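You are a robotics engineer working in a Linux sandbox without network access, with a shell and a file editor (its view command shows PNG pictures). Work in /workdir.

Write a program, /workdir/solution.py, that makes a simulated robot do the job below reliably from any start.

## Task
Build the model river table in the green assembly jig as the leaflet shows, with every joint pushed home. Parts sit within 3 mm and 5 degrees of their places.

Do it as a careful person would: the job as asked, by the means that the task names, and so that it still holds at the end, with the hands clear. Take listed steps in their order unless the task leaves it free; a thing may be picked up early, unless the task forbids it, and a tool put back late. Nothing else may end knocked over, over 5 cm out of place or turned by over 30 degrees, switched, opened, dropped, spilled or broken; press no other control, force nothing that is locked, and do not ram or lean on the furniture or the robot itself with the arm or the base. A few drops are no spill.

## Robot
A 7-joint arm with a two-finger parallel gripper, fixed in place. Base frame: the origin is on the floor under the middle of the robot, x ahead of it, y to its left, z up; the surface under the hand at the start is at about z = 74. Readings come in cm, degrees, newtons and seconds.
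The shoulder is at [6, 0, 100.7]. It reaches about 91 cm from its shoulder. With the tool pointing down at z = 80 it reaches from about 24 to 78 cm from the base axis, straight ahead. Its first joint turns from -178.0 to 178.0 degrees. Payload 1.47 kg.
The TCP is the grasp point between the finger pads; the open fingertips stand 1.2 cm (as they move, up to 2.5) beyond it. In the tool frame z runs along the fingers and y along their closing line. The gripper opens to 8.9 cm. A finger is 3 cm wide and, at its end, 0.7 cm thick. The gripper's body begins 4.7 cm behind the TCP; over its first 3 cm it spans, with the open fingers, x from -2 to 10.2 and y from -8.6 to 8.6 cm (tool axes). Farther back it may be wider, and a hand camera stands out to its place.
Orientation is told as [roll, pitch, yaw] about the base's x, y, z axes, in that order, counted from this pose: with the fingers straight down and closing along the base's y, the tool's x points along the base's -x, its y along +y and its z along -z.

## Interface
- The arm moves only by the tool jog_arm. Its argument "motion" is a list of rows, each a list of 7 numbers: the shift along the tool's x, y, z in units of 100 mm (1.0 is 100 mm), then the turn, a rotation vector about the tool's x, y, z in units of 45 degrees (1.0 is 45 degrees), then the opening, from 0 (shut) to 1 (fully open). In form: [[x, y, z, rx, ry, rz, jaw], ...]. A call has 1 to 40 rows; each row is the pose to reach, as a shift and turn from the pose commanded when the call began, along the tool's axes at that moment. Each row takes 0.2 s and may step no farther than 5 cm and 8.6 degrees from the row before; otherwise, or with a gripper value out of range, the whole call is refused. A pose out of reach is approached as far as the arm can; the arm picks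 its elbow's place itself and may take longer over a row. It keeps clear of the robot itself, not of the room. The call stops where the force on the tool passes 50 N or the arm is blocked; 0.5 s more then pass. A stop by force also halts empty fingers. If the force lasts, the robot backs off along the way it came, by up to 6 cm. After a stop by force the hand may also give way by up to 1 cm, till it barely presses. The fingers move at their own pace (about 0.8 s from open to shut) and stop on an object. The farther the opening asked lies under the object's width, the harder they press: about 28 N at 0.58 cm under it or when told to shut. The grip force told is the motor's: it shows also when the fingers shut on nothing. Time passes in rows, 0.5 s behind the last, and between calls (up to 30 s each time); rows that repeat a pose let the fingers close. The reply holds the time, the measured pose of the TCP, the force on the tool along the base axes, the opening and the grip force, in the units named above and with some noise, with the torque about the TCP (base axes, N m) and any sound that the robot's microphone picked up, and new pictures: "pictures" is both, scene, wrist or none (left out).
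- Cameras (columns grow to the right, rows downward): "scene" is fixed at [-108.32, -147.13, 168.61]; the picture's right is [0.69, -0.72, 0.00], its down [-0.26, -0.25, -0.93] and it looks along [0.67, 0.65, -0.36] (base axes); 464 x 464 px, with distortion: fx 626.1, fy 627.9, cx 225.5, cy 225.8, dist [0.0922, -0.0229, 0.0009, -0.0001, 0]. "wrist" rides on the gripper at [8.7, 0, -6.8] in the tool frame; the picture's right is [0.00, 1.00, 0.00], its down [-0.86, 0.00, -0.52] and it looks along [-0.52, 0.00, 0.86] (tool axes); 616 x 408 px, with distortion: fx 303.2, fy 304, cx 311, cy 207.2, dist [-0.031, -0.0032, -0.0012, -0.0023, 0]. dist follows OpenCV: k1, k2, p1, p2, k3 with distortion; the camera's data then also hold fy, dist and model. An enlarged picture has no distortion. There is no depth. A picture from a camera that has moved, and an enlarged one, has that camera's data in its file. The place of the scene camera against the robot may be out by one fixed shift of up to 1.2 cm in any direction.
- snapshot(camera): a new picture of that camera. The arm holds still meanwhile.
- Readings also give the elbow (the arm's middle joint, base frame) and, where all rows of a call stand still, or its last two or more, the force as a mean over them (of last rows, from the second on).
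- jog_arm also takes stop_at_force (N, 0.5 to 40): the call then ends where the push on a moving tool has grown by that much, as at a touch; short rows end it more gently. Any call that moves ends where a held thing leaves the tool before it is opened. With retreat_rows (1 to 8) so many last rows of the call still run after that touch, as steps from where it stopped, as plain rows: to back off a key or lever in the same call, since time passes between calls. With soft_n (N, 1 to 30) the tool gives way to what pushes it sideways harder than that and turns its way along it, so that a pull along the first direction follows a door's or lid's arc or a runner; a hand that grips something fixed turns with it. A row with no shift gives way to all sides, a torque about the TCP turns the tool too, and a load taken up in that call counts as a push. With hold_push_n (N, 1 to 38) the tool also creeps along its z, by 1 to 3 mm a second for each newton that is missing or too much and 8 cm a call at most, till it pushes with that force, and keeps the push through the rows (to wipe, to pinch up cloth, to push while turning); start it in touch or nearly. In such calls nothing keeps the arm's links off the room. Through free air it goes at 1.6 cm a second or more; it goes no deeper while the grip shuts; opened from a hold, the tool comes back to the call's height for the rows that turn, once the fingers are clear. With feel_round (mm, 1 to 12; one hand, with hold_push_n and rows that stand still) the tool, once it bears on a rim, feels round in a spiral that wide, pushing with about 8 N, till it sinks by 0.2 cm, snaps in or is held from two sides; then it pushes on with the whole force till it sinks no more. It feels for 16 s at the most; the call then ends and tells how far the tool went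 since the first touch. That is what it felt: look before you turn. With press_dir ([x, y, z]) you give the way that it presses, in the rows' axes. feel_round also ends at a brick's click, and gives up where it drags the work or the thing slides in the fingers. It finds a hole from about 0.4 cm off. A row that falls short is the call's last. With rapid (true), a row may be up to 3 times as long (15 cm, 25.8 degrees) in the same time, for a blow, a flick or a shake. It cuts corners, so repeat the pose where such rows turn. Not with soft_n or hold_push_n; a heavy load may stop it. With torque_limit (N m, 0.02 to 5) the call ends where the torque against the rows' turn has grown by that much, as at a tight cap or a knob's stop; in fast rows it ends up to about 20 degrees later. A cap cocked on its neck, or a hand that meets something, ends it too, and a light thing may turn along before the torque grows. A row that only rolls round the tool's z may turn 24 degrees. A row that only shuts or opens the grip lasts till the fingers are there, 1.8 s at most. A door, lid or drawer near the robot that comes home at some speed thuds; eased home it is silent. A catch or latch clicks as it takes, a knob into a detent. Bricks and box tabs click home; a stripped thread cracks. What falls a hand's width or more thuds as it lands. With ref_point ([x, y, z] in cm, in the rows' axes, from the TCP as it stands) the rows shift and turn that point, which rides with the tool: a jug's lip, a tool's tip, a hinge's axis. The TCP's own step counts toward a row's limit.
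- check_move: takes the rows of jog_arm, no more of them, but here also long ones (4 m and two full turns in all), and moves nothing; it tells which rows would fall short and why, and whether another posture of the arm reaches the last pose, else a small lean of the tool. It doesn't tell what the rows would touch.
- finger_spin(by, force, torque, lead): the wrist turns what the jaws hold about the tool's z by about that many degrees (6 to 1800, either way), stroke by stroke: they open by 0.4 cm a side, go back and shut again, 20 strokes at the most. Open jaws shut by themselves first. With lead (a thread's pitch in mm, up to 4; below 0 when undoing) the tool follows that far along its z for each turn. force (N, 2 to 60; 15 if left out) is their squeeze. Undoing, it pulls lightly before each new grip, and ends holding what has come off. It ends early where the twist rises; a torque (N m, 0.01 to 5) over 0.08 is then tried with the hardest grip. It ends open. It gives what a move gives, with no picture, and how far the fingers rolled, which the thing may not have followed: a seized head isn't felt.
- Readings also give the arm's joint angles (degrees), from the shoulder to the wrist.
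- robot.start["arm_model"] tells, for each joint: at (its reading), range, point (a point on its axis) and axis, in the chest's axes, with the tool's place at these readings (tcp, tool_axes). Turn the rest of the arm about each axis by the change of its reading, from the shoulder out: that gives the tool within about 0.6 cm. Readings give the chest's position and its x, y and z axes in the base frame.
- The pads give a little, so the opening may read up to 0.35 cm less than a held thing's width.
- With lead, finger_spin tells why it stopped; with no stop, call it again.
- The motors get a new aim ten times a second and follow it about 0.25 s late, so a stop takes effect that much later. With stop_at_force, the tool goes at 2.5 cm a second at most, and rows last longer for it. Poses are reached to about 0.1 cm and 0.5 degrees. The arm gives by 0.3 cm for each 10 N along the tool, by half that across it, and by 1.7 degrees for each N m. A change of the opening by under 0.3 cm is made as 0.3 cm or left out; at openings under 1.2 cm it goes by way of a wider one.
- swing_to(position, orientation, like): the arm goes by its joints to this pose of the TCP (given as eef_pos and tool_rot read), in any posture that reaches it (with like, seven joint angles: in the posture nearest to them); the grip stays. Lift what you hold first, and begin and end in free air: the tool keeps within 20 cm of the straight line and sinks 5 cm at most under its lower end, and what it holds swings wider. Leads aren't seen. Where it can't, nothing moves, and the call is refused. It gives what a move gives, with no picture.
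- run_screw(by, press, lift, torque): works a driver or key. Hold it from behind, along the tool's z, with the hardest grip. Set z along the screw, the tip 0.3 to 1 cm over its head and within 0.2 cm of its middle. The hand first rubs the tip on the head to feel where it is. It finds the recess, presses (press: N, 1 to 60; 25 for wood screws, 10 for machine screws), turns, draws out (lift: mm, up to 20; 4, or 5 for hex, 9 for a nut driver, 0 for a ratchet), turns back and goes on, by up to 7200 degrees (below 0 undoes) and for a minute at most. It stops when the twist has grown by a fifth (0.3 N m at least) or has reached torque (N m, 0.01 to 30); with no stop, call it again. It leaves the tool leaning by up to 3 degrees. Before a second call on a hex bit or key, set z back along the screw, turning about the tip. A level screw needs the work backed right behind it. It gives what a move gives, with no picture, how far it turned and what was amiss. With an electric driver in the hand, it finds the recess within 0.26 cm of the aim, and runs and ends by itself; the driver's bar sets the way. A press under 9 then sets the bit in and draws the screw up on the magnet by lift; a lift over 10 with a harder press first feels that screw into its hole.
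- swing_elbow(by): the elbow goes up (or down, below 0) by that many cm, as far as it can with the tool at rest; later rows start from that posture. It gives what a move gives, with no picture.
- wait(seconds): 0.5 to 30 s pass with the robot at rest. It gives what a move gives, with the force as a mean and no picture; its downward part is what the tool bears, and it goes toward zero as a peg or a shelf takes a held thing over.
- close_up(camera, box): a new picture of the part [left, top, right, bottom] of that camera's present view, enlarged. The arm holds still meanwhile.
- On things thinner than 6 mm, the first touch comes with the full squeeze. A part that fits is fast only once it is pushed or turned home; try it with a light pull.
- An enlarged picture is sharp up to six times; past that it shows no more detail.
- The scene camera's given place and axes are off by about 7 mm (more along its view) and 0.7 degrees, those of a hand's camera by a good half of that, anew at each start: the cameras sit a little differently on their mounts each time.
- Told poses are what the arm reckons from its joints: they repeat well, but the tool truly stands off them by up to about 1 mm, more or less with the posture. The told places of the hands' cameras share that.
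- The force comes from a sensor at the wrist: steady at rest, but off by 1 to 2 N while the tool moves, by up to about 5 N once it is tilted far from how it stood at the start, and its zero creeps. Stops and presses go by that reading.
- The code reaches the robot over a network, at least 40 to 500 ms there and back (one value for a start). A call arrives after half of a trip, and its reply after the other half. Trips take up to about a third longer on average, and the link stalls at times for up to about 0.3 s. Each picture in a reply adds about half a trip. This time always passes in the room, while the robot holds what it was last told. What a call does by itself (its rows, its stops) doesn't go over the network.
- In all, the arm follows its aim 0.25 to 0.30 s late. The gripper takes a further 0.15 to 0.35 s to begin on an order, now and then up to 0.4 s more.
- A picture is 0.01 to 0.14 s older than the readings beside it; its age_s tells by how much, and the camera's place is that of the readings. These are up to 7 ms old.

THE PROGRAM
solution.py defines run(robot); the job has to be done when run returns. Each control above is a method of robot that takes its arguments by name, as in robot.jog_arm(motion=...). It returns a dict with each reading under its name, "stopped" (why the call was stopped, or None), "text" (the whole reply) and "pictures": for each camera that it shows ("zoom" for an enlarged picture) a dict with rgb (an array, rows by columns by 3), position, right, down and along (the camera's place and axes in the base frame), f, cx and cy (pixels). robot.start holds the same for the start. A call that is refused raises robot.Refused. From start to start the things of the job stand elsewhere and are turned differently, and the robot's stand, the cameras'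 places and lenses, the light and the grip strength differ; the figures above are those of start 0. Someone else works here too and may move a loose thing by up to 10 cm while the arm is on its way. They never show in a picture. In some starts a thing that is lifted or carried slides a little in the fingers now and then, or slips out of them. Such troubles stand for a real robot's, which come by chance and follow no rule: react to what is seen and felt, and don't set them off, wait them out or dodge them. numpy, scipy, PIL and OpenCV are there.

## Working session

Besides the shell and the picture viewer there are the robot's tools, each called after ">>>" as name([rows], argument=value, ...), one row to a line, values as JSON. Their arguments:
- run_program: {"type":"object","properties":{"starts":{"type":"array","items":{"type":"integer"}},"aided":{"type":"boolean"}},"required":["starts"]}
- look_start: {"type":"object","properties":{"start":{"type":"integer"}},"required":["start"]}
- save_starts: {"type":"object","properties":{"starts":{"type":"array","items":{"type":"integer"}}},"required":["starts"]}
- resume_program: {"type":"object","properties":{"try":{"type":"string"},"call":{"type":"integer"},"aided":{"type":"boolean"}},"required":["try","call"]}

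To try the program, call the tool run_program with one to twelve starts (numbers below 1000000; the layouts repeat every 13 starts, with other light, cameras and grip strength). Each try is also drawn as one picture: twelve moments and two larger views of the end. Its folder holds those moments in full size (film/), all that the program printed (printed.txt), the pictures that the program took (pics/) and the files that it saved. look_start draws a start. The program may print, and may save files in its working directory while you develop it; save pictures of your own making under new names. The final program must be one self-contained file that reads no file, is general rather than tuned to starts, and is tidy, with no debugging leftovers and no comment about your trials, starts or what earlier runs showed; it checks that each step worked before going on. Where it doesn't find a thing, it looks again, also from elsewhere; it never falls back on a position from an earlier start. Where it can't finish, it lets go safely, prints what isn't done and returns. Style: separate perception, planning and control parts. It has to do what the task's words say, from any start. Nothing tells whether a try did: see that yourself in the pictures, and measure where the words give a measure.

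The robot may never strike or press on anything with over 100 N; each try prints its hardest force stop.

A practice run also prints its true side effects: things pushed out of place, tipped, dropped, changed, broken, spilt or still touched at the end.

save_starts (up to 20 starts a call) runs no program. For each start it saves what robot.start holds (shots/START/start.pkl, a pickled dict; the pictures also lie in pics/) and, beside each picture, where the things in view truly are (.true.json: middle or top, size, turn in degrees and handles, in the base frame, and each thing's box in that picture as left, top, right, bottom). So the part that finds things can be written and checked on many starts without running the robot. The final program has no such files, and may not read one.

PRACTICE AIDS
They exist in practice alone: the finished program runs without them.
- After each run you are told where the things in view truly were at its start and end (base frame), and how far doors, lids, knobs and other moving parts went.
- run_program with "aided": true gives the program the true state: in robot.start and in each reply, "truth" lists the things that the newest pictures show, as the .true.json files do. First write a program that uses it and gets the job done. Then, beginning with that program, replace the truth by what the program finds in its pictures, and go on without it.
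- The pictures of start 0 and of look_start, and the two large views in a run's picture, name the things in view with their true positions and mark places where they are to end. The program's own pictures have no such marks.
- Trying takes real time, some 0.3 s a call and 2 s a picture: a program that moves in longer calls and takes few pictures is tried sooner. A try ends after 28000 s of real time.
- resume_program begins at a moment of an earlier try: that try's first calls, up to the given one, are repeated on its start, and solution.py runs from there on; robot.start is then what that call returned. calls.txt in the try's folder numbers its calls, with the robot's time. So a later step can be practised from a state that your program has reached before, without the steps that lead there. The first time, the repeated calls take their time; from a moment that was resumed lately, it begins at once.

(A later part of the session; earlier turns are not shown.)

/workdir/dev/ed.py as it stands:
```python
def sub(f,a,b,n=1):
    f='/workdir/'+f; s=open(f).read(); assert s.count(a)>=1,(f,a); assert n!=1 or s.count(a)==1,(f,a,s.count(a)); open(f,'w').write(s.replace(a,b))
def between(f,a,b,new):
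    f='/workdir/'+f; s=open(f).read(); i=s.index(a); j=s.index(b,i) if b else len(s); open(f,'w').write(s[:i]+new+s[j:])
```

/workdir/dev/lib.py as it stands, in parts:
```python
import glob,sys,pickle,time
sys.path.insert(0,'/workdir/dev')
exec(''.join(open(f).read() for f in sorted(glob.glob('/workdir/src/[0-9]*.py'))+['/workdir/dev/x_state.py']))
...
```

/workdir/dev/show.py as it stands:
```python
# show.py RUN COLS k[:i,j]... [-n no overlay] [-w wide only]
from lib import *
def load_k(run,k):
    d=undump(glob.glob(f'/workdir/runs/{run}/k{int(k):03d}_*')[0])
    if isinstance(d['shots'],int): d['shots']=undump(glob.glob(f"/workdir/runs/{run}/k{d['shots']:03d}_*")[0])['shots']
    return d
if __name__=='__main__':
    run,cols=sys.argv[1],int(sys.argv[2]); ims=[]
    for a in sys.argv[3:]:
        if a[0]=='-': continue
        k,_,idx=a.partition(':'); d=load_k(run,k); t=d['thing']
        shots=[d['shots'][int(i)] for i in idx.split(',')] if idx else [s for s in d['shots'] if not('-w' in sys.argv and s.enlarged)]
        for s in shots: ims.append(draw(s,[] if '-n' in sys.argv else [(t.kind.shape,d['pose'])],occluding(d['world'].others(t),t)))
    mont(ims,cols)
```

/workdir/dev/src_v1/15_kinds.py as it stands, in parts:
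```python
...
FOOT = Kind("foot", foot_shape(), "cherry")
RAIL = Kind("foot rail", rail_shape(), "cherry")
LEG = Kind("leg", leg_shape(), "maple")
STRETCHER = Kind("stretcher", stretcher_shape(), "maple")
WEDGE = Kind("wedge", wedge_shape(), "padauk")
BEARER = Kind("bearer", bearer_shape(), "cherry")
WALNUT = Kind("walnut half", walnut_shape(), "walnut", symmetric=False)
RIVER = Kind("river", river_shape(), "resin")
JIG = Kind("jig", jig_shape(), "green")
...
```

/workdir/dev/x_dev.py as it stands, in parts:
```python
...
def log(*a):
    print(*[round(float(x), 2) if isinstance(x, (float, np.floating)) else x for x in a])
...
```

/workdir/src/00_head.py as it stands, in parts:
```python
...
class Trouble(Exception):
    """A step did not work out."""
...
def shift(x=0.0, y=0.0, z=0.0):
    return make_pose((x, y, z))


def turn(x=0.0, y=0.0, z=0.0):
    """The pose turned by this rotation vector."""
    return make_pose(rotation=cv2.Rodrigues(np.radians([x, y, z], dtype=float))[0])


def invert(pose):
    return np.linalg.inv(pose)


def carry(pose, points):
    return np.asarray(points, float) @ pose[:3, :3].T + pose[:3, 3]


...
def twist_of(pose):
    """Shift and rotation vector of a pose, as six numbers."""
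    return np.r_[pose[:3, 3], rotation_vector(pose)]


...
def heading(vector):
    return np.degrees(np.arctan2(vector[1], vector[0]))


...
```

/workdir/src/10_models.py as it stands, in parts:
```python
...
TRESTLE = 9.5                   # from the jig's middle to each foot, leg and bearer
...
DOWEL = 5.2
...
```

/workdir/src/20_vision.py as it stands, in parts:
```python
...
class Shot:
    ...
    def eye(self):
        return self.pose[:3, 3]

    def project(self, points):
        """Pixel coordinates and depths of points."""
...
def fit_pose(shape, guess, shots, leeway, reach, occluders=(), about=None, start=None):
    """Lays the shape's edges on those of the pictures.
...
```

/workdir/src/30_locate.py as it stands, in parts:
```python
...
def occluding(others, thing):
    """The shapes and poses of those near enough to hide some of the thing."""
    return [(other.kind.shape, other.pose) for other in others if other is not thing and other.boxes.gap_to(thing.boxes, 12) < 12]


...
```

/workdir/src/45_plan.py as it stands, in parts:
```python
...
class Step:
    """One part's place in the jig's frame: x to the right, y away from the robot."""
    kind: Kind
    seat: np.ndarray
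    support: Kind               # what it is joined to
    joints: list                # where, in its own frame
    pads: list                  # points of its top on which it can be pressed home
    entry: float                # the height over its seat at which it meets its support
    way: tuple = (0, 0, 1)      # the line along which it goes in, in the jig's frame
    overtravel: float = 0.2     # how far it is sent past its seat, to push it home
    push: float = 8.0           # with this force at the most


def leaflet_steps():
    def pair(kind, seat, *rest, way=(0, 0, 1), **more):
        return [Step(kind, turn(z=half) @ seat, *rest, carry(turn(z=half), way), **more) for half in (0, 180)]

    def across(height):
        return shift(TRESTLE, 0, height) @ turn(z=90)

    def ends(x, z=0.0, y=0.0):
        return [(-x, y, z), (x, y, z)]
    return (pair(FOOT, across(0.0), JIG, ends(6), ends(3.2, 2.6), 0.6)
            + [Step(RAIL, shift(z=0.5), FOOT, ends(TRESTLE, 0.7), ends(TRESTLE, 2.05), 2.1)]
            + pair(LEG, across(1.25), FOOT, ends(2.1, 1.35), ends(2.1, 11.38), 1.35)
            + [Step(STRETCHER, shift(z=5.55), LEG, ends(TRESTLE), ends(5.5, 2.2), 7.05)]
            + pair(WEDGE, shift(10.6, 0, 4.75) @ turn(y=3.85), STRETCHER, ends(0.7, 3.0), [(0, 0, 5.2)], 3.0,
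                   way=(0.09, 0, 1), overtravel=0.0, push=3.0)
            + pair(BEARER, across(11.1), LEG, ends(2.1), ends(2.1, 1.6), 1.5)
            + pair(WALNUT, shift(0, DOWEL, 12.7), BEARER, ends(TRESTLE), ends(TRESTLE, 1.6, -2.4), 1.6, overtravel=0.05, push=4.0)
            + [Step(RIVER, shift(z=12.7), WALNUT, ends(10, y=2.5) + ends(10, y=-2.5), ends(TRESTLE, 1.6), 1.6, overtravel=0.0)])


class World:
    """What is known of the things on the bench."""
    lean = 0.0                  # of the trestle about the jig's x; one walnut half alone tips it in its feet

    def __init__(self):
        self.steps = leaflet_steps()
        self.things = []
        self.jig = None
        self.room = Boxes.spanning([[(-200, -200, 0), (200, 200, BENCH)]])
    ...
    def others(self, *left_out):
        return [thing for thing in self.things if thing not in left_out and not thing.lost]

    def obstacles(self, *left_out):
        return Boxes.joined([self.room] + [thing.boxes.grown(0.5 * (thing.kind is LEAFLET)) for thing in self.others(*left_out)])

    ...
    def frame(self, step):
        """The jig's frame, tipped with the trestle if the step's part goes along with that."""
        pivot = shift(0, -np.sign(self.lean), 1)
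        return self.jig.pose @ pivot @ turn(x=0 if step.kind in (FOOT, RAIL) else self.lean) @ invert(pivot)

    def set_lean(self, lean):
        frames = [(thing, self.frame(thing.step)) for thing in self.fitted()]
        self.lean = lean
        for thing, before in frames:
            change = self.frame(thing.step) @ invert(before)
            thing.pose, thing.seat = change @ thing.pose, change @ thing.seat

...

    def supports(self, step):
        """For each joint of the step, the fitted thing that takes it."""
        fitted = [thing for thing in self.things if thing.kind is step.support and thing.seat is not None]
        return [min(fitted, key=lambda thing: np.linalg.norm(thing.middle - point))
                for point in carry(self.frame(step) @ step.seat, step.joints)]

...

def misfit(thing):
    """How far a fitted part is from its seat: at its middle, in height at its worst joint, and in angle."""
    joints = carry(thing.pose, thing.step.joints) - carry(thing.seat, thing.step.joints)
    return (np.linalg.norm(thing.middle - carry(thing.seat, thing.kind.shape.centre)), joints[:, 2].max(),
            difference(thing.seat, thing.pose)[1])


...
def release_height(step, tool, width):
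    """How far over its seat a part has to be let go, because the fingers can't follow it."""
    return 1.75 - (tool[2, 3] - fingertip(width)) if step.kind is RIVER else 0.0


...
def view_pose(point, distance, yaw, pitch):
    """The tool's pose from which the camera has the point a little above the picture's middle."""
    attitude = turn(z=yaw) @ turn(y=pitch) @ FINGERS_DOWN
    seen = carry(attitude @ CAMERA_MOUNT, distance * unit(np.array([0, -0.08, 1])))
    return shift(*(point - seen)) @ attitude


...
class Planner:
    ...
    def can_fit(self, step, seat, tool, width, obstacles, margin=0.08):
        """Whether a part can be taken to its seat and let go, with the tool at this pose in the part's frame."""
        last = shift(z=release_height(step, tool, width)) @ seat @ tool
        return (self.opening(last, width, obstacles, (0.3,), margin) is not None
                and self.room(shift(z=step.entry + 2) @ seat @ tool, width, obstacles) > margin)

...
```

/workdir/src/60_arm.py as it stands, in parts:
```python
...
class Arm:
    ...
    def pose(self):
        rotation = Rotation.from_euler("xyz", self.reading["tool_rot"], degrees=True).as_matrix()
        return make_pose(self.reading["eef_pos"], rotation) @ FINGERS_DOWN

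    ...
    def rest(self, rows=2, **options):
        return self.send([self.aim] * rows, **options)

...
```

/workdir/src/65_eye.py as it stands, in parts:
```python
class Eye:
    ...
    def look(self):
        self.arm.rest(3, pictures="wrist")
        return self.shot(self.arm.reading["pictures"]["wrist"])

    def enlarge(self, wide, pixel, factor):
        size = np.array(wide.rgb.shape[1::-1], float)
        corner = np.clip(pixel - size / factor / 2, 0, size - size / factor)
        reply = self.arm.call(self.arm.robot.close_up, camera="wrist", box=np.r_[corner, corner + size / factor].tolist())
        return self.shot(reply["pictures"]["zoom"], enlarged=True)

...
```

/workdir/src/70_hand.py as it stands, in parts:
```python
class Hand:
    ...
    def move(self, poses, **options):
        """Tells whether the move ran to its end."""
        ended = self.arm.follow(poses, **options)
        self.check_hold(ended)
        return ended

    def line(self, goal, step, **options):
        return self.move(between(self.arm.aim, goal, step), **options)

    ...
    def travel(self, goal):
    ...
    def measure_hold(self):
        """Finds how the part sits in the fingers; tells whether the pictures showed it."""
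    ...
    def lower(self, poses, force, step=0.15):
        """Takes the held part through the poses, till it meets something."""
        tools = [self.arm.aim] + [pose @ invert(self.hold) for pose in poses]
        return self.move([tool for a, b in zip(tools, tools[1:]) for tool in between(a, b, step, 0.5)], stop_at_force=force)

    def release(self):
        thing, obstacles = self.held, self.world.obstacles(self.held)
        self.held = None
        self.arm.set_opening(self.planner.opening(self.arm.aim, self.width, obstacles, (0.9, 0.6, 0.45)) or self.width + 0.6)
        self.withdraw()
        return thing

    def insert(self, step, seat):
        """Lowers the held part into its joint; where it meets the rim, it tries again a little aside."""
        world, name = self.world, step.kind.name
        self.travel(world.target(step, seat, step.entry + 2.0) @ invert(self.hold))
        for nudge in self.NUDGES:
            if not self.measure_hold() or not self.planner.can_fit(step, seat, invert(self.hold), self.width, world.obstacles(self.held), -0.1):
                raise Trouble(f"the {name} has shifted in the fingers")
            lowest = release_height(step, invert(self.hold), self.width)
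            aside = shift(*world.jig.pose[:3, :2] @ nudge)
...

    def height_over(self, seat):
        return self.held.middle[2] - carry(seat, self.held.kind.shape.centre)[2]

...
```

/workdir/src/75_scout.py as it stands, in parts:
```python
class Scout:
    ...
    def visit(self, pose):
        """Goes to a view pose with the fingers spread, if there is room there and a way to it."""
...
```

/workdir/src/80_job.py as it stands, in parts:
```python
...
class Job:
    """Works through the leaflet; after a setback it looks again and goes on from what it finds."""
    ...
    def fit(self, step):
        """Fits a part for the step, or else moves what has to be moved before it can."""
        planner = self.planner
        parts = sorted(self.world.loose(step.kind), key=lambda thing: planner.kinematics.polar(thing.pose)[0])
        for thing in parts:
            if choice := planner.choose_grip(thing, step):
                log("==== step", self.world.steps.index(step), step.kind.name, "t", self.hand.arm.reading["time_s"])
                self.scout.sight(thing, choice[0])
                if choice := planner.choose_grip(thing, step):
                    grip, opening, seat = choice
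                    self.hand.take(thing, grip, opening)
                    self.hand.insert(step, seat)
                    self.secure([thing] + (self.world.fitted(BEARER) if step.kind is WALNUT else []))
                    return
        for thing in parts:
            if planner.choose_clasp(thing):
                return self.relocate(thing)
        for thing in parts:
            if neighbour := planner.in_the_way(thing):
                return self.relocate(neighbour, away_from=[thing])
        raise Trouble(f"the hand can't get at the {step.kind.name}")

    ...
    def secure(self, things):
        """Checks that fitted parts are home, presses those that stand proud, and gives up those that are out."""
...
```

```bash
cd /workdir && cat > /tmp/e1.py <<'EOF'
import sys; sys.path.insert(0,'/workdir/dev')
from ed import sub, between
P='src/45_plan.py'; H='src/70_hand.py'; J='src/80_job.py'
between(P,'    way: tuple = (0, 0, 1)','class World:','''    overtravel: float = 0.2     # how far it is sent past its seat, to push it home
    push: float = 8.0           # with this force at the most
    spread: float = 0.0         # how far outward it is drawn once it is down, to leave the wedges something to pull in


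def leaflet_steps():
    def pair(kind, seat, *rest, **more):
        return [Step(kind, turn(z=half) @ seat, *rest, **more) for half in (0, 180)]

    def across(height):
        return shift(TRESTLE, 0, height) @ turn(z=90)

    def ends(x, z=0.0, y=0.0):
        return [(-x, y, z), (x, y, z)]
    return (pair(FOOT, across(0.0), JIG, ends(6), ends(3.2, 2.6), 0.6)
            + [Step(RAIL, shift(z=0.5), FOOT, ends(TRESTLE, 0.7), ends(TRESTLE, 2.05), 2.1)]
            + pair(LEG, across(1.25), FOOT, ends(2.1, 1.35), ends(2.1, 11.38), 1.35, spread=0.22)
            + [Step(STRETCHER, shift(z=5.55), LEG, ends(TRESTLE), ends(5.5, 2.2), 7.05)]
            + pair(WEDGE, shift(10.6, 0, 4.75) @ turn(y=3.4), STRETCHER, ends(0.5), [(0, 0, 5.2)], 3.0, overtravel=-0.15, push=4.0)
            + pair(BEARER, across(11.1), LEG, ends(2.1), ends(2.1, 1.6), 1.5, spread=0.06)
            + pair(WALNUT, shift(0, DOWEL, 12.7), BEARER, ends(TRESTLE), ends(TRESTLE, 1.6, -2.4), 1.6, overtravel=0.05, push=4.0)
            + [Step(RIVER, shift(z=12.7), WALNUT, ends(10, y=2.5) + ends(10, y=-2.5), ends(TRESTLE, 1.6), 1.6, overtravel=0.0)])


''')
between(P,'    def supports(self, step):','def misfit(thing):','''    def displaced(self, kind, points):
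        """Where these points of the drawing are, on the nearest fitted things of that kind."""
        fitted = [thing for thing in self.things if thing.kind is kind and thing.seat is not None]
        nearest = [min(fitted, key=lambda thing: np.linalg.norm(thing.middle - point)) for point in points]
        return np.array([carry(thing.pose @ invert(thing.seat), point) for thing, point in zip(nearest, points)])

    def outward(self, step):
        """The direction from the jig's middle to the end at which the step's part goes."""
        return self.jig.pose[:3, 0] * np.sign(step.seat[0, 3])

    def target(self, step, seat, height=0.0):
        """The pose this high over the seat, shifted and turned on the level to suit where the supports are."""
        lift = shift(*self.frame(step)[:3, 2] * height)
        drawn = carry(lift @ self.frame(step) @ step.seat, step.joints)
        actual = self.displaced(step.support, drawn)
        if step.kind is WEDGE:
            actual += np.outer((self.displaced(LEG, drawn) - actual) @ self.outward(step), self.outward(step))
        a, b = (points[:, :2] - points[:, :2].mean(0) for points in (drawn, actual))
        angle = heading([(a * b).sum(), (a[:, 0] * b[:, 1] - a[:, 1] * b[:, 0]).sum()])
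        return shift(*actual.mean(0)[:2]) @ turn(z=angle) @ shift(*-drawn.mean(0)[:2]) @ lift @ seat

    def way_in(self, step, seat, lowest):
        """The part's poses from over its joint down to the height `lowest`."""
        return [self.target(step, seat, height) for height in (step.entry + 1.0, step.entry + 0.35, lowest)]


''')
between(H,'    def insert(self, step, seat):','    def height_over(self, seat):','''    def confirm_hold(self, step, seat):
        if not (self.measure_hold() and self.planner.can_fit(step, seat, invert(self.hold), self.width, self.world.obstacles(self.held), -0.1)):
            raise Trouble(f"the {step.kind.name} has shifted in the fingers")

    def insert(self, step, seat):
        """Takes the held part to its joint, puts it in and lets it go."""
        self.travel(self.world.target(step, seat, step.entry + 2.0) @ invert(self.hold))
        if not (self.start_wedge if step.kind is WEDGE else self.sink)(step, seat):
            raise Trouble(f"the {step.kind.name} does not go into its joint")
        self.held.step, self.held.seat = step, seat
        if step.spread:
            self.lower([shift(*self.world.outward(step) * step.spread) @ seat], 4, 0.1)
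            self.arm.rest(3)
            log("spread", twist_of(invert(self.world.jig.pose) @ self.arm.pose @ self.hold), self.arm.reading["contact_force"])
            self.held.pose = shift(*self.world.outward(step) * min(step.spread, 0.08)) @ seat
        if self.world.lean and len(self.world.fitted(WALNUT)) == 2:
            self.world.set_lean(0.0)
            self.lower([self.held.seat], 6, 0.1)
        self.release()

    def sink(self, step, seat):
        """Lowers the held part into its joint; where it meets the rim, it tries again a little aside."""
        world = self.world
        for nudge in self.NUDGES:
            self.confirm_hold(step, seat)
            lowest = release_height(step, invert(self.hold), self.width)
            aside = shift(*world.jig.pose[:3, :2] @ nudge)
            way = [aside @ pose for pose in world.way_in(step, seat, lowest - step.overtravel)]
            self.lower(way[:1], 5, 0.5)
            self.arm.rest(2)
            log("hover", nudge, twist_of(invert(way[0]) @ self.arm.pose @ self.hold))
            self.lower(way[1:], 4)
            height = self.height_over(seat) - lowest
            log("down", height, twist_of(invert(way[-1]) @ self.held.pose), self.arm.reading["contact_force"])
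            if height > 0.15 and self.measure_hold():
                height = self.height_over(seat) - lowest
            if 0.15 < height < min(0.9, step.entry - 0.3):
                self.lower([shift(z=-height - step.overtravel) @ self.held.pose], step.push, 0.1)
                height = self.height_over(seat) - lowest
                log("pushed", height, twist_of(invert(way[-1]) @ self.held.pose), self.arm.reading["contact_force"])
            if height < min(0.9, step.entry - 0.3):
                self.held.pose = shift(z=-lowest) @ self.held.pose
                return True
            self.lower([pose for pose in way[::-1] if pose[2, 3] > self.held.pose[2, 3] + 0.2] + [shift(z=0.7) @ way[0]], 15, 0.4)
        return False

    def start_wedge(self, step, seat):
        """Lowers a wedge along the leg's face till its tip is just past the floor of the leg's notch.

        Deeper down the stiff fingers would force the joint open; so it is let go there and pressed afterwards.
        """
        world, outward, sideways = self.world, 0.01, [0, 0, 0.05, -0.05, 0.1, -0.1, 0.15, -0.15]
        while sideways and outward < 0.25:
            self.confirm_hold(step, seat)
            aside = world.outward(step) * outward + world.jig.pose[:3, 1] * sideways[0]
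            over = shift(*aside, ) @ shift(z=step.entry + 0.5) @ world.target(step, seat)
            self.lower([over], 5, 0.5)
            self.trim(over)
            start = self.arm.aim
            log("wedge over", outward, sideways[0], twist_of(invert(world.jig.pose) @ self.arm.pose @ self.hold), self.arm.reading["contact_force"])
            ended = self.line(shift(z=0.5 - self.height_over(seat)) @ start, 0.15, stop_at_force=3)
            self.arm.rest(3)
            log("wedge down", ended, twist_of(invert(world.jig.pose) @ self.arm.pose @ self.hold), self.arm.reading["contact_force"])
            if ended:
                return True
            if self.height_over(seat) < 1.5:
                outward += 0.05
            else:
                sideways.pop(0)
            self.line(shift(z=1.0) @ start, 0.4)
        return False

    def trim(self, pose):
        """Brings the held part's lower end exactly to where this pose has it.

        The arm stops only on a grid of poses; leaning the part a little shifts that grid against its end.
        """
        trials = []
        for direction in (None, 0, 180, 90, 270, 45, 225, 135, 315, 22, 202, 112, 292):
            lean = np.eye(4) if direction is None else turn(*0.5 * turn(z=direction)[:3, 0])
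            self.move([pose @ lean @ invert(self.hold)] * 3)
            trials.append((np.linalg.norm(self.held.pose[:2, 3] - pose[:2, 3]), self.arm.pose))
            if trials[-1][0] < 0.025:
                break
        log("trim", np.array([trial[0] for trial in trials]))
        self.move([min(trials, key=lambda trial: trial[0])[1]] * 3)

''')
sub(H,"over = shift(*aside, ) @","over = shift(*aside) @")
sub(J,"self.secure([thing] + (self.world.fitted(BEARER) if step.kind is WALNUT else []))","self.secure([thing] + (self.world.fitted(BEARER) if step.kind is WALNUT else []))\n                    if step.kind is WEDGE:\n                        self.secure(self.world.fitted(LEG, STRETCHER, WEDGE))")
EOF
python3 /tmp/e1.py; cat dev/ed.py; grep -n "supports(" src/*.py; cat > dev/x_dev2.py <<'EOF'
def wedge_watch(job):
    sc=job.scout; w=job.world; J=invert(w.jig.pose); arm=job.hand.arm
    for thing in w.fitted(WEDGE):
        sgn=np.sign(thing.step.seat[0,3])
        for dist,pitch,facing in ((16,-42,90+40*sgn),(18,-40,90+50*sgn),(20,-35,90+60*sgn),(22,-35,90+70*sgn)):
            if sc.visit(view_pose(thing.middle,dist,heading(w.jig.pose[:3,0])+facing,pitch)): break
        wide=sc.eye.look(); s=sc.eye.enlarge(wide,wide.project(thing.middle)[0],3)
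        f=fit_pose(WEDGE.shape,thing.pose,[s],(.06,.06,.4,1,1,1),0.5,occluding(w.others(),thing))
        log('WEDGE',carry(invert(w.frame(thing.step))@f.pose,(0,0,2.6))-(0,0,2.6),f.support,[(x['centre'][2],x['tilt']) for x in arm.reading.get('truth',[]) if 'wedge' in x['name']])
_secure=Job.secure
def _sec(self,things):
    _secure(self,things)
    if len(things)<4: wedge_watch(self)
Job.secure=_sec
EOF
dev/build.sh dev/x_state.py dev/x_dev.py dev/x_dev2.py
```

```text
def sub(f,a,b,n=1):
    f='/workdir/'+f; s=open(f).read(); assert s.count(a)>=1,(f,a); assert n!=1 or s.count(a)==1,(f,a,s.count(a)); open(f,'w').write(s.replace(a,b))
def between(f,a,b,new):
    f='/workdir/'+f; s=open(f).read(); i=s.index(a); j=s.index(b,i) if b else len(s); open(f,'w').write(s[:i]+new+s[j:])
2099 solution.py
```

>>> run_program(starts=[1,2], aided=true)

```text
start 1: the program ran to its end; ended at 492 s after 359 calls; force stops 0; side effects: none; picture: runs/024_start1/film.png
truly, at the start (base frame, cm): table foot middle [36.6, -21.2, 75.3], turned 90.0 degrees; table leg middle [60.1, -23.5, 80.5], turned -109.0 degrees; tusk wedge middle [56.8, -33.3, 77.4], turned -109.0 degrees; top bearer middle [46.5, -25.2, 75.6], turned -7.0 degrees; walnut top half middle [48.9, 20.1, 74.8], turned -2.0 degrees; table foot middle [33.4, -34.2, 75.3], turned 25.0 degrees; table leg middle [58.5, -28.2, 80.5], turned -109.0 degrees; tusk wedge middle [55.4, -37.4, 77.4], turned -109.0 degrees; top bearer middle [36.0, -50.2, 75.6], turned 85.0 degrees; walnut top half middle [48.7, 39.6, 74.8], turned -2.0 degrees; foot rail middle [39.4, 0.9, 75.0], turned -81.0 degrees; slotted stretcher middle [30.1, 1.0, 75.1], turned -100.0 degrees; resin river middle [49.7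, 30.3, 74.8], turned 1.0 degrees; slotted block middle [57.7, -30.6, 75.0], turned -109.0 degrees
truly, at the end (base frame, cm): table foot middle [50.9, -11.3, 76.2], turned -90.0 degrees; table leg middle [60.1, -23.5, 80.5], turned -109.0 degrees; tusk wedge middle [56.8, -33.3, 77.4], turned -109.0 degrees; top bearer middle [46.5, -25.2, 75.6], turned -7.0 degrees; walnut top half middle [48.9, 20.1, 74.8], turned -2.0 degrees; table foot middle [50.8, 7.7, 76.2], turned 90.0 degrees; table leg middle [58.5, -28.2, 80.5], turned -109.0 degrees; tusk wedge middle [55.4, -37.4, 77.4], turned -109.0 degrees; top bearer middle [36.0, -50.2, 75.6], turned 85.0 degrees; walnut top half middle [48.7, 39.6, 74.8], turned -2.0 degrees; foot rail middle [39.4, 0.9, 75.0], turned -81.0 degrees; slotted stretcher middle [30.1, 1.0, 75.1], turned -100.0 degrees; resin river middle [49.7, 30.3, 74.8], turned 1.0 degrees; slotted block middle [57.7, -30.6, 75.0], turned -109.0 degrees; leaflet middle [78.6, 6.6, 87.3], turned -90.0 degrees
] 0.9 0.87
hover (0, -0.1) [ 0.    0.04 -0.03 -0.1  -0.09  0.06]
stopped: stopped in row 13: the force on the tool changed by as much as was asked; the commanded pose now lies on the row's line, as far along as the tool got 0.22 0.11 [-0.4, -0.1, 0.0] 2.6
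down 0.02 [-0.02  0.02  0.22 -0.1   0.01  0.06] [-0.4, 0.0, -0.1]
[k14] inspect foot [ 0.05 -0.06  0.    0.08 -0.    0.15] 0.9 0.81 247.8 0.01
[c179]
==== step 1 foot t 229.7
[k15] sight foot [-0.05 -0.08  0.28  0.07  0.05  0.1 ] 0.94 0.84
at grip foot 0.0 4.2 True [-0.   -0.01 -0.03  0.17 -0.17 -0.  ] 0.73 0.63 [-0.04 -0.01 -0.02 -0.35  0.   -0.05]
shut 2.6 2.6 28.0 [-0.3, -0.2, 1.5]
[k16] hold [-0.02 -0.06  0.03  0.04 -0.02 -0.74] 0.88 0.84
[k17] hold [-0.01  0.   -0.   -0.   -0.01 -0.  ] 0.9 0.86
hover (0, 0) [ 0.02  0.01 -0.02 -0.02  0.1   0.04]
stopped: stopped in row 13: the force on the tool changed by as much as was asked; the commanded pose now lies on the row's line, as far along as the tool got 0.2 0.05 [-0.1, 0.3, 0.2] 2.6
down -0.01 [-0.04 -0.01  0.19 -0.02 -0.    0.04] [-0.3, 0.4, 0.1]
[k18] inspect foot [-0.02  0.05  0.   -0.07 -0.02  0.05] 0.9 0.74 253.4 0.01
[c225]
==== step 2 foot rail t 287.9
[k19] sight foot rail [ 0.11 -0.19  0.3   0.28  0.08  0.31] 0.98 0.06
Setback: the foot rail is not where it was.
[c234]
[k20] moved by [ 0.1  -0.2   0.36  0.04  0.03  0.22]
[c252]
==== step 2 foot rail t 331.2
[k21] sight foot rail [ 0.27  0.01  0.01 -0.   -0.01  0.1 ] 0.92 0.04
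Setback: the foot rail is not where it was.
[c259]
[k22] moved by [-0.01  0.01  0.04 -0.06 -0.03  0.08]
[c277]
==== step 2 foot rail t 369.6
[k23] sight foot rail [ 0.24 -0.01 -0.01 -0.   -0.    0.03] 0.93 0.03
Setback: the foot rail is not where it was.
[c284]
[k24] moved by [ 0.01 -0.01 -0.02 -0.    0.01 -0.  ]
[c302]
==== step 2 foot rail t 408.0
[k25] sight foot rail [ 0.21  0.01 -0.01 -0.   -0.    0.02] 0.94 0.03
Setback: the foot rail is not where it was.
[c309]
[k26] moved by [ 0.    0.01  0.02  0.   -0.01 -0.01]
[c327]
==== step 2 foot rail t 446.0
[k27] sight foot rail [ 0.23 -0.02 -0.   -0.   -0.01  0.04] 0.93 0.04
Setback: the foot rail is not where it was.
[c334]
[k28] moved by [-0.01  0.01  0.06 -0.    0.02  0.02]
[c352]
==== step 2 foot rail t 484.3
[k29] sight foot rail [ 0.19 -0.04 -0.03 -0.   -0.01  0.01] 0.93 0.03
Setback: the foot rail is not where it was.
[c359]
RESULT False open ['foot rail', 'leg', 'leg', 'stretcher', 'wedge', 'wedge', 'bearer', 'bearer', 'walnut half', 'walnut half', 'river'] cpu 35

start 2: the program ran to its end; ended at 1759 s after 1131 calls; force stops 0; side effects: none; picture: runs/024_start2/film.png
truly, at the start (base frame, cm): table foot middle [62.1, 23.6, 75.3], turned -55.0 degrees; table leg middle [67.2, 17.9, 80.5], turned -46.0 degrees; tusk wedge middle [74.3, 10.5, 77.4], turned -46.0 degrees; top bearer middle [71.6, 1.2, 75.6], turned -139.0 degrees; walnut top half middle [29.6, 47.8, 74.8], turned 49.0 degrees; table foot middle [56.2, 13.5, 75.3], turned -117.0 degrees; table leg middle [70.7, 14.3, 80.5], turned -46.0 degrees; tusk wedge middle [77.4, 7.4, 77.4], turned -46.0 degrees; top bearer middle [60.7, -2.1, 75.6], turned 20.0 degrees; walnut top half middle [19.2, 67.7, 74.8],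 turned 51.0 degrees; foot rail middle [40.2, 30.8, 75.0], turned 130.0 degrees; slotted stretcher middle [34.5, 21.5, 75.1], turned -43.0 degrees; resin river middle [26.2, 60.4, 74.8], turned 45.0 degrees; slotted block middle [72.4, 12.5, 75.0], turned -46.0 degrees
truly, at the end (base frame, cm): table foot middle [41.0, 44.9, 76.2], turned -45.0 degrees; table leg middle [54.6, 31.5, 81.9], turned -45.0 degrees; tusk wedge middle [55.4, 30.7, 82.2], turned 135.0 degrees; top bearer middle [41.1, 44.9, 87.6], turned -45.0 degrees; walnut top half middle [50.8, 41.3, 88.4], turned -45.0 degrees; table foot middle [54.6, 31.5, 76.2], turned -45.0 degrees; table leg middle [41.1, 45.0, 81.9], turned 135.0 degrees; top bearer middle [54.6, 31.5, 87.6], turned 135.0 degrees; walnut top half middle [44.8, 35.2, 88.4], turned 135.0 degrees; foot rail middle [47.8, 38.2, 76.4], turned 135.0 degrees; slotted stretcher middle [47.8, 38.2, 81.6], turned -45.0 degrees; resin river middle [47.8, 38.2, 88.4], turned -45.0 degrees; leaflet middle [70.8, 50.9, 87.3], turned -52.0 degrees; slotted block middle [72.4, 12.5, 75.0], turned -46.0 degrees
0 0.01
[k77] inspect bearer [-0.04  0.12 -0.05 -0.21  0.7   0.5 ] 0.73 0.52 93.8 0.01
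[k78] inspect bearer [-0.04  0.03 -0.06  0.28 -0.5   0.73] 0.63 0.47 113.8 0.01
WEDGE [10.68 -0.05  4.62] 0.54 [(82.2, 2), (82.2, 1)]
WEDGE [-10.8    0.02   4.75] 0.67 [(82.2, 2), (82.2, 1)]
[c963]
==== step 12 river t 1493.7
[k79] sight river [ 0.05 -0.11  0.13  0.15 -0.14  0.03] 0.85 0.7
at grip river 0.0 5.86 True [-0.02 -0.01 -0.01  0.12 -0.21  0.05] 0.88 0.43 [-0.06 -0.01 -0.08 -0.62 -0.57  0.24]
shut 4.28 4.26 28.2 [0.1, -0.8, 0.1]
[k80] hold [-0.01 -0.04  0.02 -0.04  0.03 -0.02] 0.86 0.75
[k81] hold [-0.03  0.01  0.02 -0.08  0.04  0.02] 0.85 0.56
hover (0, 0) [0.03 0.05 0.03 0.03 0.03 0.16]
down -0.01 [ 0.    0.02 -0.01  0.03  0.03  0.16] [-0.6, -0.3, -1.9]
[k82] inspect river [-0.03  0.02 -0.07 -0.65  0.06 -0.15] 0.87 0.74 125.75 0.02
WEDGE [10.67 -0.06  4.6 ] 0.66 [(82.2, 2), (82.2, 1)]
WEDGE [-10.8    0.01   4.76] 0.59 [(82.2, 2), (82.2, 1)]
[c1029]
[k83] inspect foot [ 0.01  0.03 -0.06 -0.1   0.04  0.16] 0.81 0.73 62.4 0.03
[k84] inspect foot [-0.04 -0.   -0.06  0.18 -0.04 -0.33] 0.74 0.6 64.0 0.03
[k85] inspect foot rail [ 0.01  0.06 -0.06  0.65 -0.29 -0.09] 0.72 0.43 67.2 0.02
doubt leg [ 0.11  0.    0.02 -0.16 -0.1  -0.04] 0.84 0.66 8.0 [0.07 0.09 0.15 1.22 1.09 1.12]
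[k86] inspect leg [-0.06  0.02 -0.04  0.51 -0.31 -0.12] 0.62 0.49 105.4 0.02
doubt leg [-0.07 -0.09 -0.01 -0.15  0.29 -0.11] 0.9 0.75 8.8 [0.07 0.08 0.15 1.13 1.07 1.09]
[k87] inspect leg [-0.04  0.11 -0.06  0.08 -0.15  0.17] 0.8 0.56 104.0 0.02
[k88] inspect stretcher [-0.04  0.05 -0.05 -0.35 -0.17  0.06] 0.76 0.31 39.2 0.03
doubt wedge [ 0.03  0.04 -0.12  0.79  0.55 -0.86] 0.0 0.0 0.0 [0.15 0.15 0.15 1.5  1.5  1.5 ]
[k89] inspect wedge [-0.14 -0.04 -0.12 -0.06 -1.38 -0.62] 0.81 0.66 23.5 0.02
doubt wedge [-0.04 -0.01 -0.1   1.57  0.5   1.27] 0.0 0.0 0.0 [0.15 0.15 0.15 1.5  1.5  1.5 ]
[k90] inspect wedge [ 0.1   0.1  -0.11  0.83  1.35  0.71] 0.78 0.62 24.8 0.03
doubt bearer [-0.11 -0.08 -0.08 -0.75 -0.05  0.25] 0.63 0.48 27.0 [0.02 0.09 0.06 1.01 0.64 0.8 ]
[k91] inspect bearer [-0.06  0.1  -0.02  0.49  0.45  0.41] 0.61 0.49 43.4 0.08
[k92] inspect bearer [-0.02  0.01 -0.08 -0.06  0.51  0.66] 0.69 0.36 35.4 0.06
[k93] inspect walnut half [-0.06  0.03 -0.06 -0.52  0.06  0.44] 0.75 0.62 253.0 0.01
[k94] inspect walnut half [-0.02  0.06 -0.06  0.06  0.01  0.17] 0.72 0.6 323.25 0.01
[k95] inspect river [-0.01  0.02 -0.08  0.45  0.03 -0.01] 0.8 0.52 215.75 0.01
[c1131]
RESULT True open [] cpu 139
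```

```bash
cd /workdir; grep -v "^stopped" runs/024_start2/printed.txt | sed -n '/step 3 leg/,/step 12/p' | grep -v "sight\|at grip\|shut\|\] hold" | cut -c1-150; head -30 runs/024_start1/printed.txt | cut -c1-150
```

```text
==== step 3 leg t 419.7
hover (0, 0) [ 0.03  0.01  0.04  0.07 -0.17 -0.  ]
down 0.03 [ 0.09 -0.01  0.23 -0.03 -0.37 -0.1 ] [0.5, -0.3, 3.2]
spread [ 9.59  0.04  1.26  0.35  0.08 90.19] [-0.9, 0.5, 1.0]
[k21] inspect leg [ 0.06 -0.03 -0.02  0.22 -0.06  0.09] 0.73 0.58 240.2 0.01
[c324]
==== step 4 leg t 480.8
hover (0, 0) [ 0.   -0.01 -0.01 -0.    0.05 -0.01]
down 0.02 [-0.   -0.04  0.22 -0.   -0.05 -0.01] [0.0, -0.5, 0.8]
spread [ -9.58   0.03   1.26   0.35  -0.27 -90.06] [1.1, -1.3, 0.8]
[k25] inspect leg [-0.07  0.   -0.05 -0.18 -0.02 -0.06] 0.66 0.53 241.6 0.01
[c370]
==== step 5 stretcher t 550.8
hover (0, 0) [ 0.01 -0.01  0.01  0.19  0.08  0.04]
down -0.01 [ 0.03  0.    0.19  0.19  0.08 -0.13] [0.0, -0.2, 0.6]
[k29] inspect stretcher [ 0.02 -0.06 -0.02 -1.06  0.02 -0.07] 0.94 0.65 194.0 0.02
[c423]
==== step 6 wedge t 631.7
trim [0.04 0.04 0.05 0.05 0.03 0.01]
wedge over 0.01 0 [ 10.68  -0.11   8.24   4.72   0.21 179.89] [-0.3, -0.2, 0.4]
wedge down True [ 10.65  -0.14   5.24   4.72   0.21 179.89] [-0.5, -0.2, 0.6]
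[k33] inspect wedge [-0.01 -0.05 -0.14  0.93  0.49 -2.03] 0.61 0.32 22.7 0.05
WEDGE [10.76 -0.06  4.62] 0.69 [(82.2, 4), (77.4, 0)]
[k34] inspect leg [ 0.07 -0.01  0.01 -0.01 -0.2   0.1 ] 0.65 0.56 296.2 0.01
[k35] inspect leg [-0.11  0.02 -0.02  0.22  0.26 -0.3 ] 0.65 0.57 287.2 0.01
[k36] inspect stretcher [ 0.05 -0.05  0.01 -0.24  0.08 -0.08] 0.8 0.53 261.8 0.01
[k37] inspect wedge [ 0.01 -0.03 -0.12  0.15  0.73 -0.94] 0.74 0.62 42.3 0.02
[c511]
==== step 7 wedge t 763.9
trim [0.03 0.05 0.03 0.07 0.05 0.04 0.05 0.06 0.01]
wedge over 0.01 0 [-10.73  -0.04   8.24   0.39  -3.62  -0.17] [-0.2, -0.2, 0.0]
wedge down True [-10.72  -0.05   5.24   0.39  -3.62  -0.17] [0.6, -0.5, 0.2]
[k41] inspect wedge [ 0.02 -0.13  0.13  1.03  0.16  0.13] 0.57 0.42 24.3 0.04
WEDGE [10.69 -0.1   4.7 ] 0.57 [(82.2, 2), (82.3, 3)]
WEDGE [-10.73  -0.13   4.83] 0.68 [(82.2, 2), (82.3, 3)]
[k42] inspect leg [ 0.   -0.    0.   -0.07 -0.17  0.04] 0.64 0.54 262.8 0.01
[k43] inspect leg [-0.08 -0.02 -0.01  0.11  0.16 -0.08] 0.69 0.64 300.6 0.01
[k44] inspect stretcher [-0.02 -0.06  0.   -0.3   0.02  0.07] 0.76 0.62 251.8 0.01
[k45] inspect wedge [-0.15 -0.01 -0.09 -0.13 -0.34 -1.26] 0.6 0.47 44.8 0.02
[k46] inspect wedge [ 0.03 -0.12  0.04  1.37  0.4   1.12] 0.78 0.52 49.8 0.02
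[c615]
==== step 8 bearer t 928.4
hover (0, 0) [-0.02 -0.02  0.02  0.01  0.22  0.1 ]
down 1.37 [-0.04 -0.01  1.57  0.01  0.12  0.1 ] [-0.5, -0.3, -0.3]
hover (0, 0) [-0.01 -0.02  0.02  0.05  0.23  0.15]
down -0.01 [-0.   -0.    0.19  0.05  0.13  0.15] [-0.6, -0.3, 0.3]
spread [  9.49   0.    11.09   0.15   0.06 -89.81] [-0.5, -0.2, 0.3]
[k52] inspect bearer [-0.    0.01 -0.04  0.05  0.92  0.18] 0.89 0.75 368.0 0.01
WEDGE [10.58 -0.05  4.65] 0.7 [(82.2, 2), (82.3, 2)]
WEDGE [-10.7   -0.14   4.84] 0.68 [(82.2, 2), (82.3, 2)]
[c689]
==== step 9 bearer t 1045.2
hover (0, 0) [-0.03 -0.04  0.    0.16  0.18 -0.07]
down -0.02 [-0.04  0.02  0.18  0.16  0.08 -0.07] [-1.0, -0.7, 2.6]
spread [ -9.55   0.01  11.08   0.19  -0.06 -90.16] [-0.4, -0.4, -0.1]
[k56] inspect bearer [-0.04  0.   -0.   -0.12 -0.61 -0.09] 0.78 0.69 373.2 0.01
WEDGE [10.57 -0.05  4.65] 0.62 [(82.2, 2), (82.3, 2)]
WEDGE [-10.74  -0.07   4.79] 0.61 [(82.2, 2), (82.3, 2)]
[c755]
[k57] inspect foot [ 0.03  0.05 -0.03 -0.16  0.11  0.19] 0.84 0.77 85.2 0.01
[k58] inspect foot [-0.1  -0.   -0.09 -0.01  0.19  0.35] 0.76 0.62 66.2 0.04
doubt foot rail [-0.01 -0.05 -0.04 -0.11  0.24  0.04] 0.78 0.41 90.8 [0.06 0.01 0.01 0.32 0.13 0.06]
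[k59] inspect foot rail [-0.01  0.05 -0.05  0.14 -0.15  0.04] 0.83 0.59 270.0 0.01
[k60] inspect leg [-0.02  0.04  0.02  0.01 -0.02  0.05] 0.77 0.67 128.0 0.01
[k61] inspect leg [-0.06 -0.01 -0.01  0.07  0.21 -0.09] 0.71 0.58 106.2 0.02
[k62] inspect stretcher [-0.03 -0.03 -0.03 -0.36 -0.22  0.2 ] 0.81 0.58 177.2 0.02
[k63] inspect wedge [-0.06 -0.   -0.12 -0.84 -0.55 -0.81] 0.71 0.28 21.0 0.04
[k64] inspect wedge [-0.01 -0.08 -0.1   1.49  0.5   1.36] 0.86 0.64 13.3 0.06
[k65] inspect bearer [ 0.01  0.05 -0.01 -0.08  0.27  0.23] 0.64 0.44 365.4 0.01
[k66] inspect bearer [-0.01 -0.04 -0.03 -0.04 -0.25  0.04] 0.7 0.54 423.6 0.01
[c802]
==== step 10 walnut half t 1226.3
hover (0, 0) [ 0.02  0.01 -0.01  0.07 -0.08  0.08]
down -0.04 [-0.01 -0.01  0.01  0.07 -0.08  0.09] [-0.2, 0.0, -1.0]
lean -3.96 [-3.99 -3.93] [0.69 0.7  0.08 0.6  0.09]
[k70] inspect walnut half [-0.02 -0.   -0.04 -0.97 -0.05  0.36] 0.54 0.46 383.25 0.01
[k71] inspect bearer [ 0.04  0.01  0.   -0.19  0.48  0.37] 0.67 0.5 347.6 0.01
[k72] inspect bearer [ 0.02 -0.08 -0.04 -0.1   0.09  0.14] 0.62 0.42 349.0 0.01
WEDGE [10.64 -0.08  4.63] 0.52 [(82.3, 5), (82.3, 3)]
WEDGE [-10.76  -0.09   4.78] 0.65 [(82.3, 5), (82.3, 3)]
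[c885]
==== step 11 walnut half t 1368.4
hover (0, 0) [ 0.02  0.02 -0.02  0.2  -0.03 -0.26]
down -0.02 [ 0.01 -0.03  0.04  0.2  -0.03 -0.25] [-0.7, -0.5, -0.7]
lean 0.0 [-0.2   0.27] [0.67 0.38 0.31 0.09 0.04]
[k76] inspect walnut half [-0.05  0.04 -0.1  -0.21 -0.03  0.28] 0.65 0.55 517.0 0.01
[k77] inspect bearer [-0.04  0.12 -0.05 -0.21  0.7   0.5 ] 0.73 0.52 93.8 0.01
[k78] inspect bearer [-0.04  0.03 -0.06  0.28 -0.5   0.73] 0.63 0.47 113.8 0.01
WEDGE [10.68 -0.05  4.62] 0.54 [(82.2, 2), (82.2, 1)]
WEDGE [-10.8    0.02   4.75] 0.67 [(82.2, 2), (82.2, 1)]
[c963]
==== step 12 river t 1493.7
calibration 24 [-0.11  0.41  0.11  0.05  0.61 -0.83] [ 50.81  -1.78  74.9    0.06   0.01 -89.3 ] [0.02 0.02 0.04]
[c75]
==== step 0 foot t 103.0
[k1] sight foot [ 0.19  0.13 -0.35  0.01  0.07 -0.  ] 0.89 0.77
at grip foot 0.0 4.2 True [ 0.03  0.02  0.01 -0.11 -0.09  0.  ] 0.66 0.58 [ 0.01  0.   -0.    0.01 -0.04  0.05]
shut 2.6 2.6 28.1 [-0.5, 0.0, -0.3]
[k2] hold [-0.   -0.03 -0.   -0.02 -0.04 -0.53] 0.85 0.75
[k3] hold [ 0.   -0.   -0.   -0.02  0.01  0.02] 0.91 0.88
hover (0, 0) [ 0.04 -0.02  0.02 -0.12 -0.18  0.01]
stopped: stopped in row 9: the force on the tool changed by as much as was asked; the commanded pose now lies on the row's line, as far along as the t
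down 0.67 [ 0.04 -0.03  0.87 -0.02 -0.18 -0.09] [-0.7, 0.3, -0.1]
[k4] hold [ 0.    0.   -0.   -0.01 -0.03 -0.01] 0.91 0.87
[k5] hold [ 0.01 -0.   -0.   -0.01  0.03  0.02] 0.88 0.83
hover (0, 0) [-0.01 -0.01  0.04 -0.11 -0.17 -0.  ]
stopped: stopped in row 9: the force on the tool changed by as much as was asked; the commanded pose now lies on the row's line, as far along as the t
down 0.68 [-0.01 -0.04  0.88 -0.11 -0.17 -0.  ] [-0.6, 0.0, -0.3]
[k6] hold [-0.01  0.    0.   -0.01  0.   -0.04] 0.93 0.9
[k7] hold [-0.    0.01  0.   -0.    0.04  0.01] 0.9 0.88
hover (0.1, 0) [ 0.02 -0.03  0.04 -0.09 -0.13  0.02]
stopped: stopped in row 9: the force on the tool changed by as much as was asked; the commanded pose now lies on the row's line, as far along as the t
down 0.68 [ 0.04 -0.04  0.88 -0.09 -0.13 -0.08] [-1.1, 0.5, -0.4]
[k8] hold [ 0.   -0.01  0.    0.   -0.01 -0.03] 0.9 0.88
[k9] hold [ 0.   -0.   -0.    0.01  0.02  0.  ] 0.89 0.87
hover (-0.1, 0) [ 0.02 -0.01  0.   -0.1  -0.12  0.05]
stopped: stopped in row 10: the force on the tool changed by as much as was asked; the commanded pose now lies on the row's line, as far along as the 
down 0.64 [ 0.04 -0.01  0.84  0.01 -0.02 -0.05] [-1.2, 0.4, 0.0]
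[k10] hold [-0.    0.    0.   -0.01 -0.01 -0.02] 0.92 0.88
[k11] hold [ 0.   -0.   -0.    0.    0.    0.03] 0.9 0.86
hover (0, 0.1) [ 0.01 -0.01 -0.06 -0.09 -0.12  0.05]
stopped: stopped in row 9: the force on the tool changed by as much as was asked; the commanded pose now lies on the row's line, as far along as the t
```

```bash
cd /workdir/dev && python3 show.py 024_start1 2 19 && grep -h calibration ../runs/*/printed.txt; for r in 024_start1 024_start2; do cut -d' ' -f4 ../runs/$r/calls.txt | sort | uniq -c; ls ../runs/$r/pics | wc -l; done
```

```text
calibration 24 [ 0.17  0.29 -0.04  0.14 -0.1   0.12] [ 50.81   3.22  74.9    0.01   0.05 -90.24] [0.01 0.01 0.04]
calibration 24 [ 0.17  0.27 -0.02  0.12 -0.06 -0.12] [ 50.82   3.22  74.92  -0.04  -0.06 -90.  ] [0.01 0.02 0.03]
calibration 24 [-0.25  0.18  0.04  0.3  -0.28  0.86] [ 50.79   3.19  74.87  -0.12   0.04 -90.94] [0.01 0.02 0.05]
calibration 24 [-0.58 -0.4   0.2  -0.33  0.22  0.1 ] [ 47.75  38.22  74.87   0.04   0.15 -44.76] [0.01 0.01 0.03]
calibration 24 [-0.31  0.16  0.03  0.25 -0.08  0.25] [ 50.78   3.18  74.89  -0.17   0.02 -90.3 ] [0.01 0.02 0.04]
calibration 24 [-0.58 -0.4   0.19 -0.31  0.22  0.2 ] [ 47.75  38.21  74.87   0.09   0.1  -44.86] [0.01 0.01 0.03]
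calibration 24 [ 0.1   0.31 -0.03  0.18  0.13 -0.45] [ 50.82   3.22  74.94   0.05  -0.06 -89.64] [0.01 0.02 0.03]
calibration 24 [-0.11  0.41  0.11  0.05  0.61 -0.83] [ 50.81  -1.78  74.9    0.06   0.01 -89.3 ] [0.02 0.02 0.04]
calibration 24 [-0.21  0.44  0.3   0.09  0.27 -0.47] [ 47.85  38.13  74.83   0.03  -0.01 -44.67] [0.01 0.02 0.03]
     80 close_up
    217 jog_arm
     62 swing_to
282
    258 close_up
    735 jog_arm
    138 swing_to
826
```

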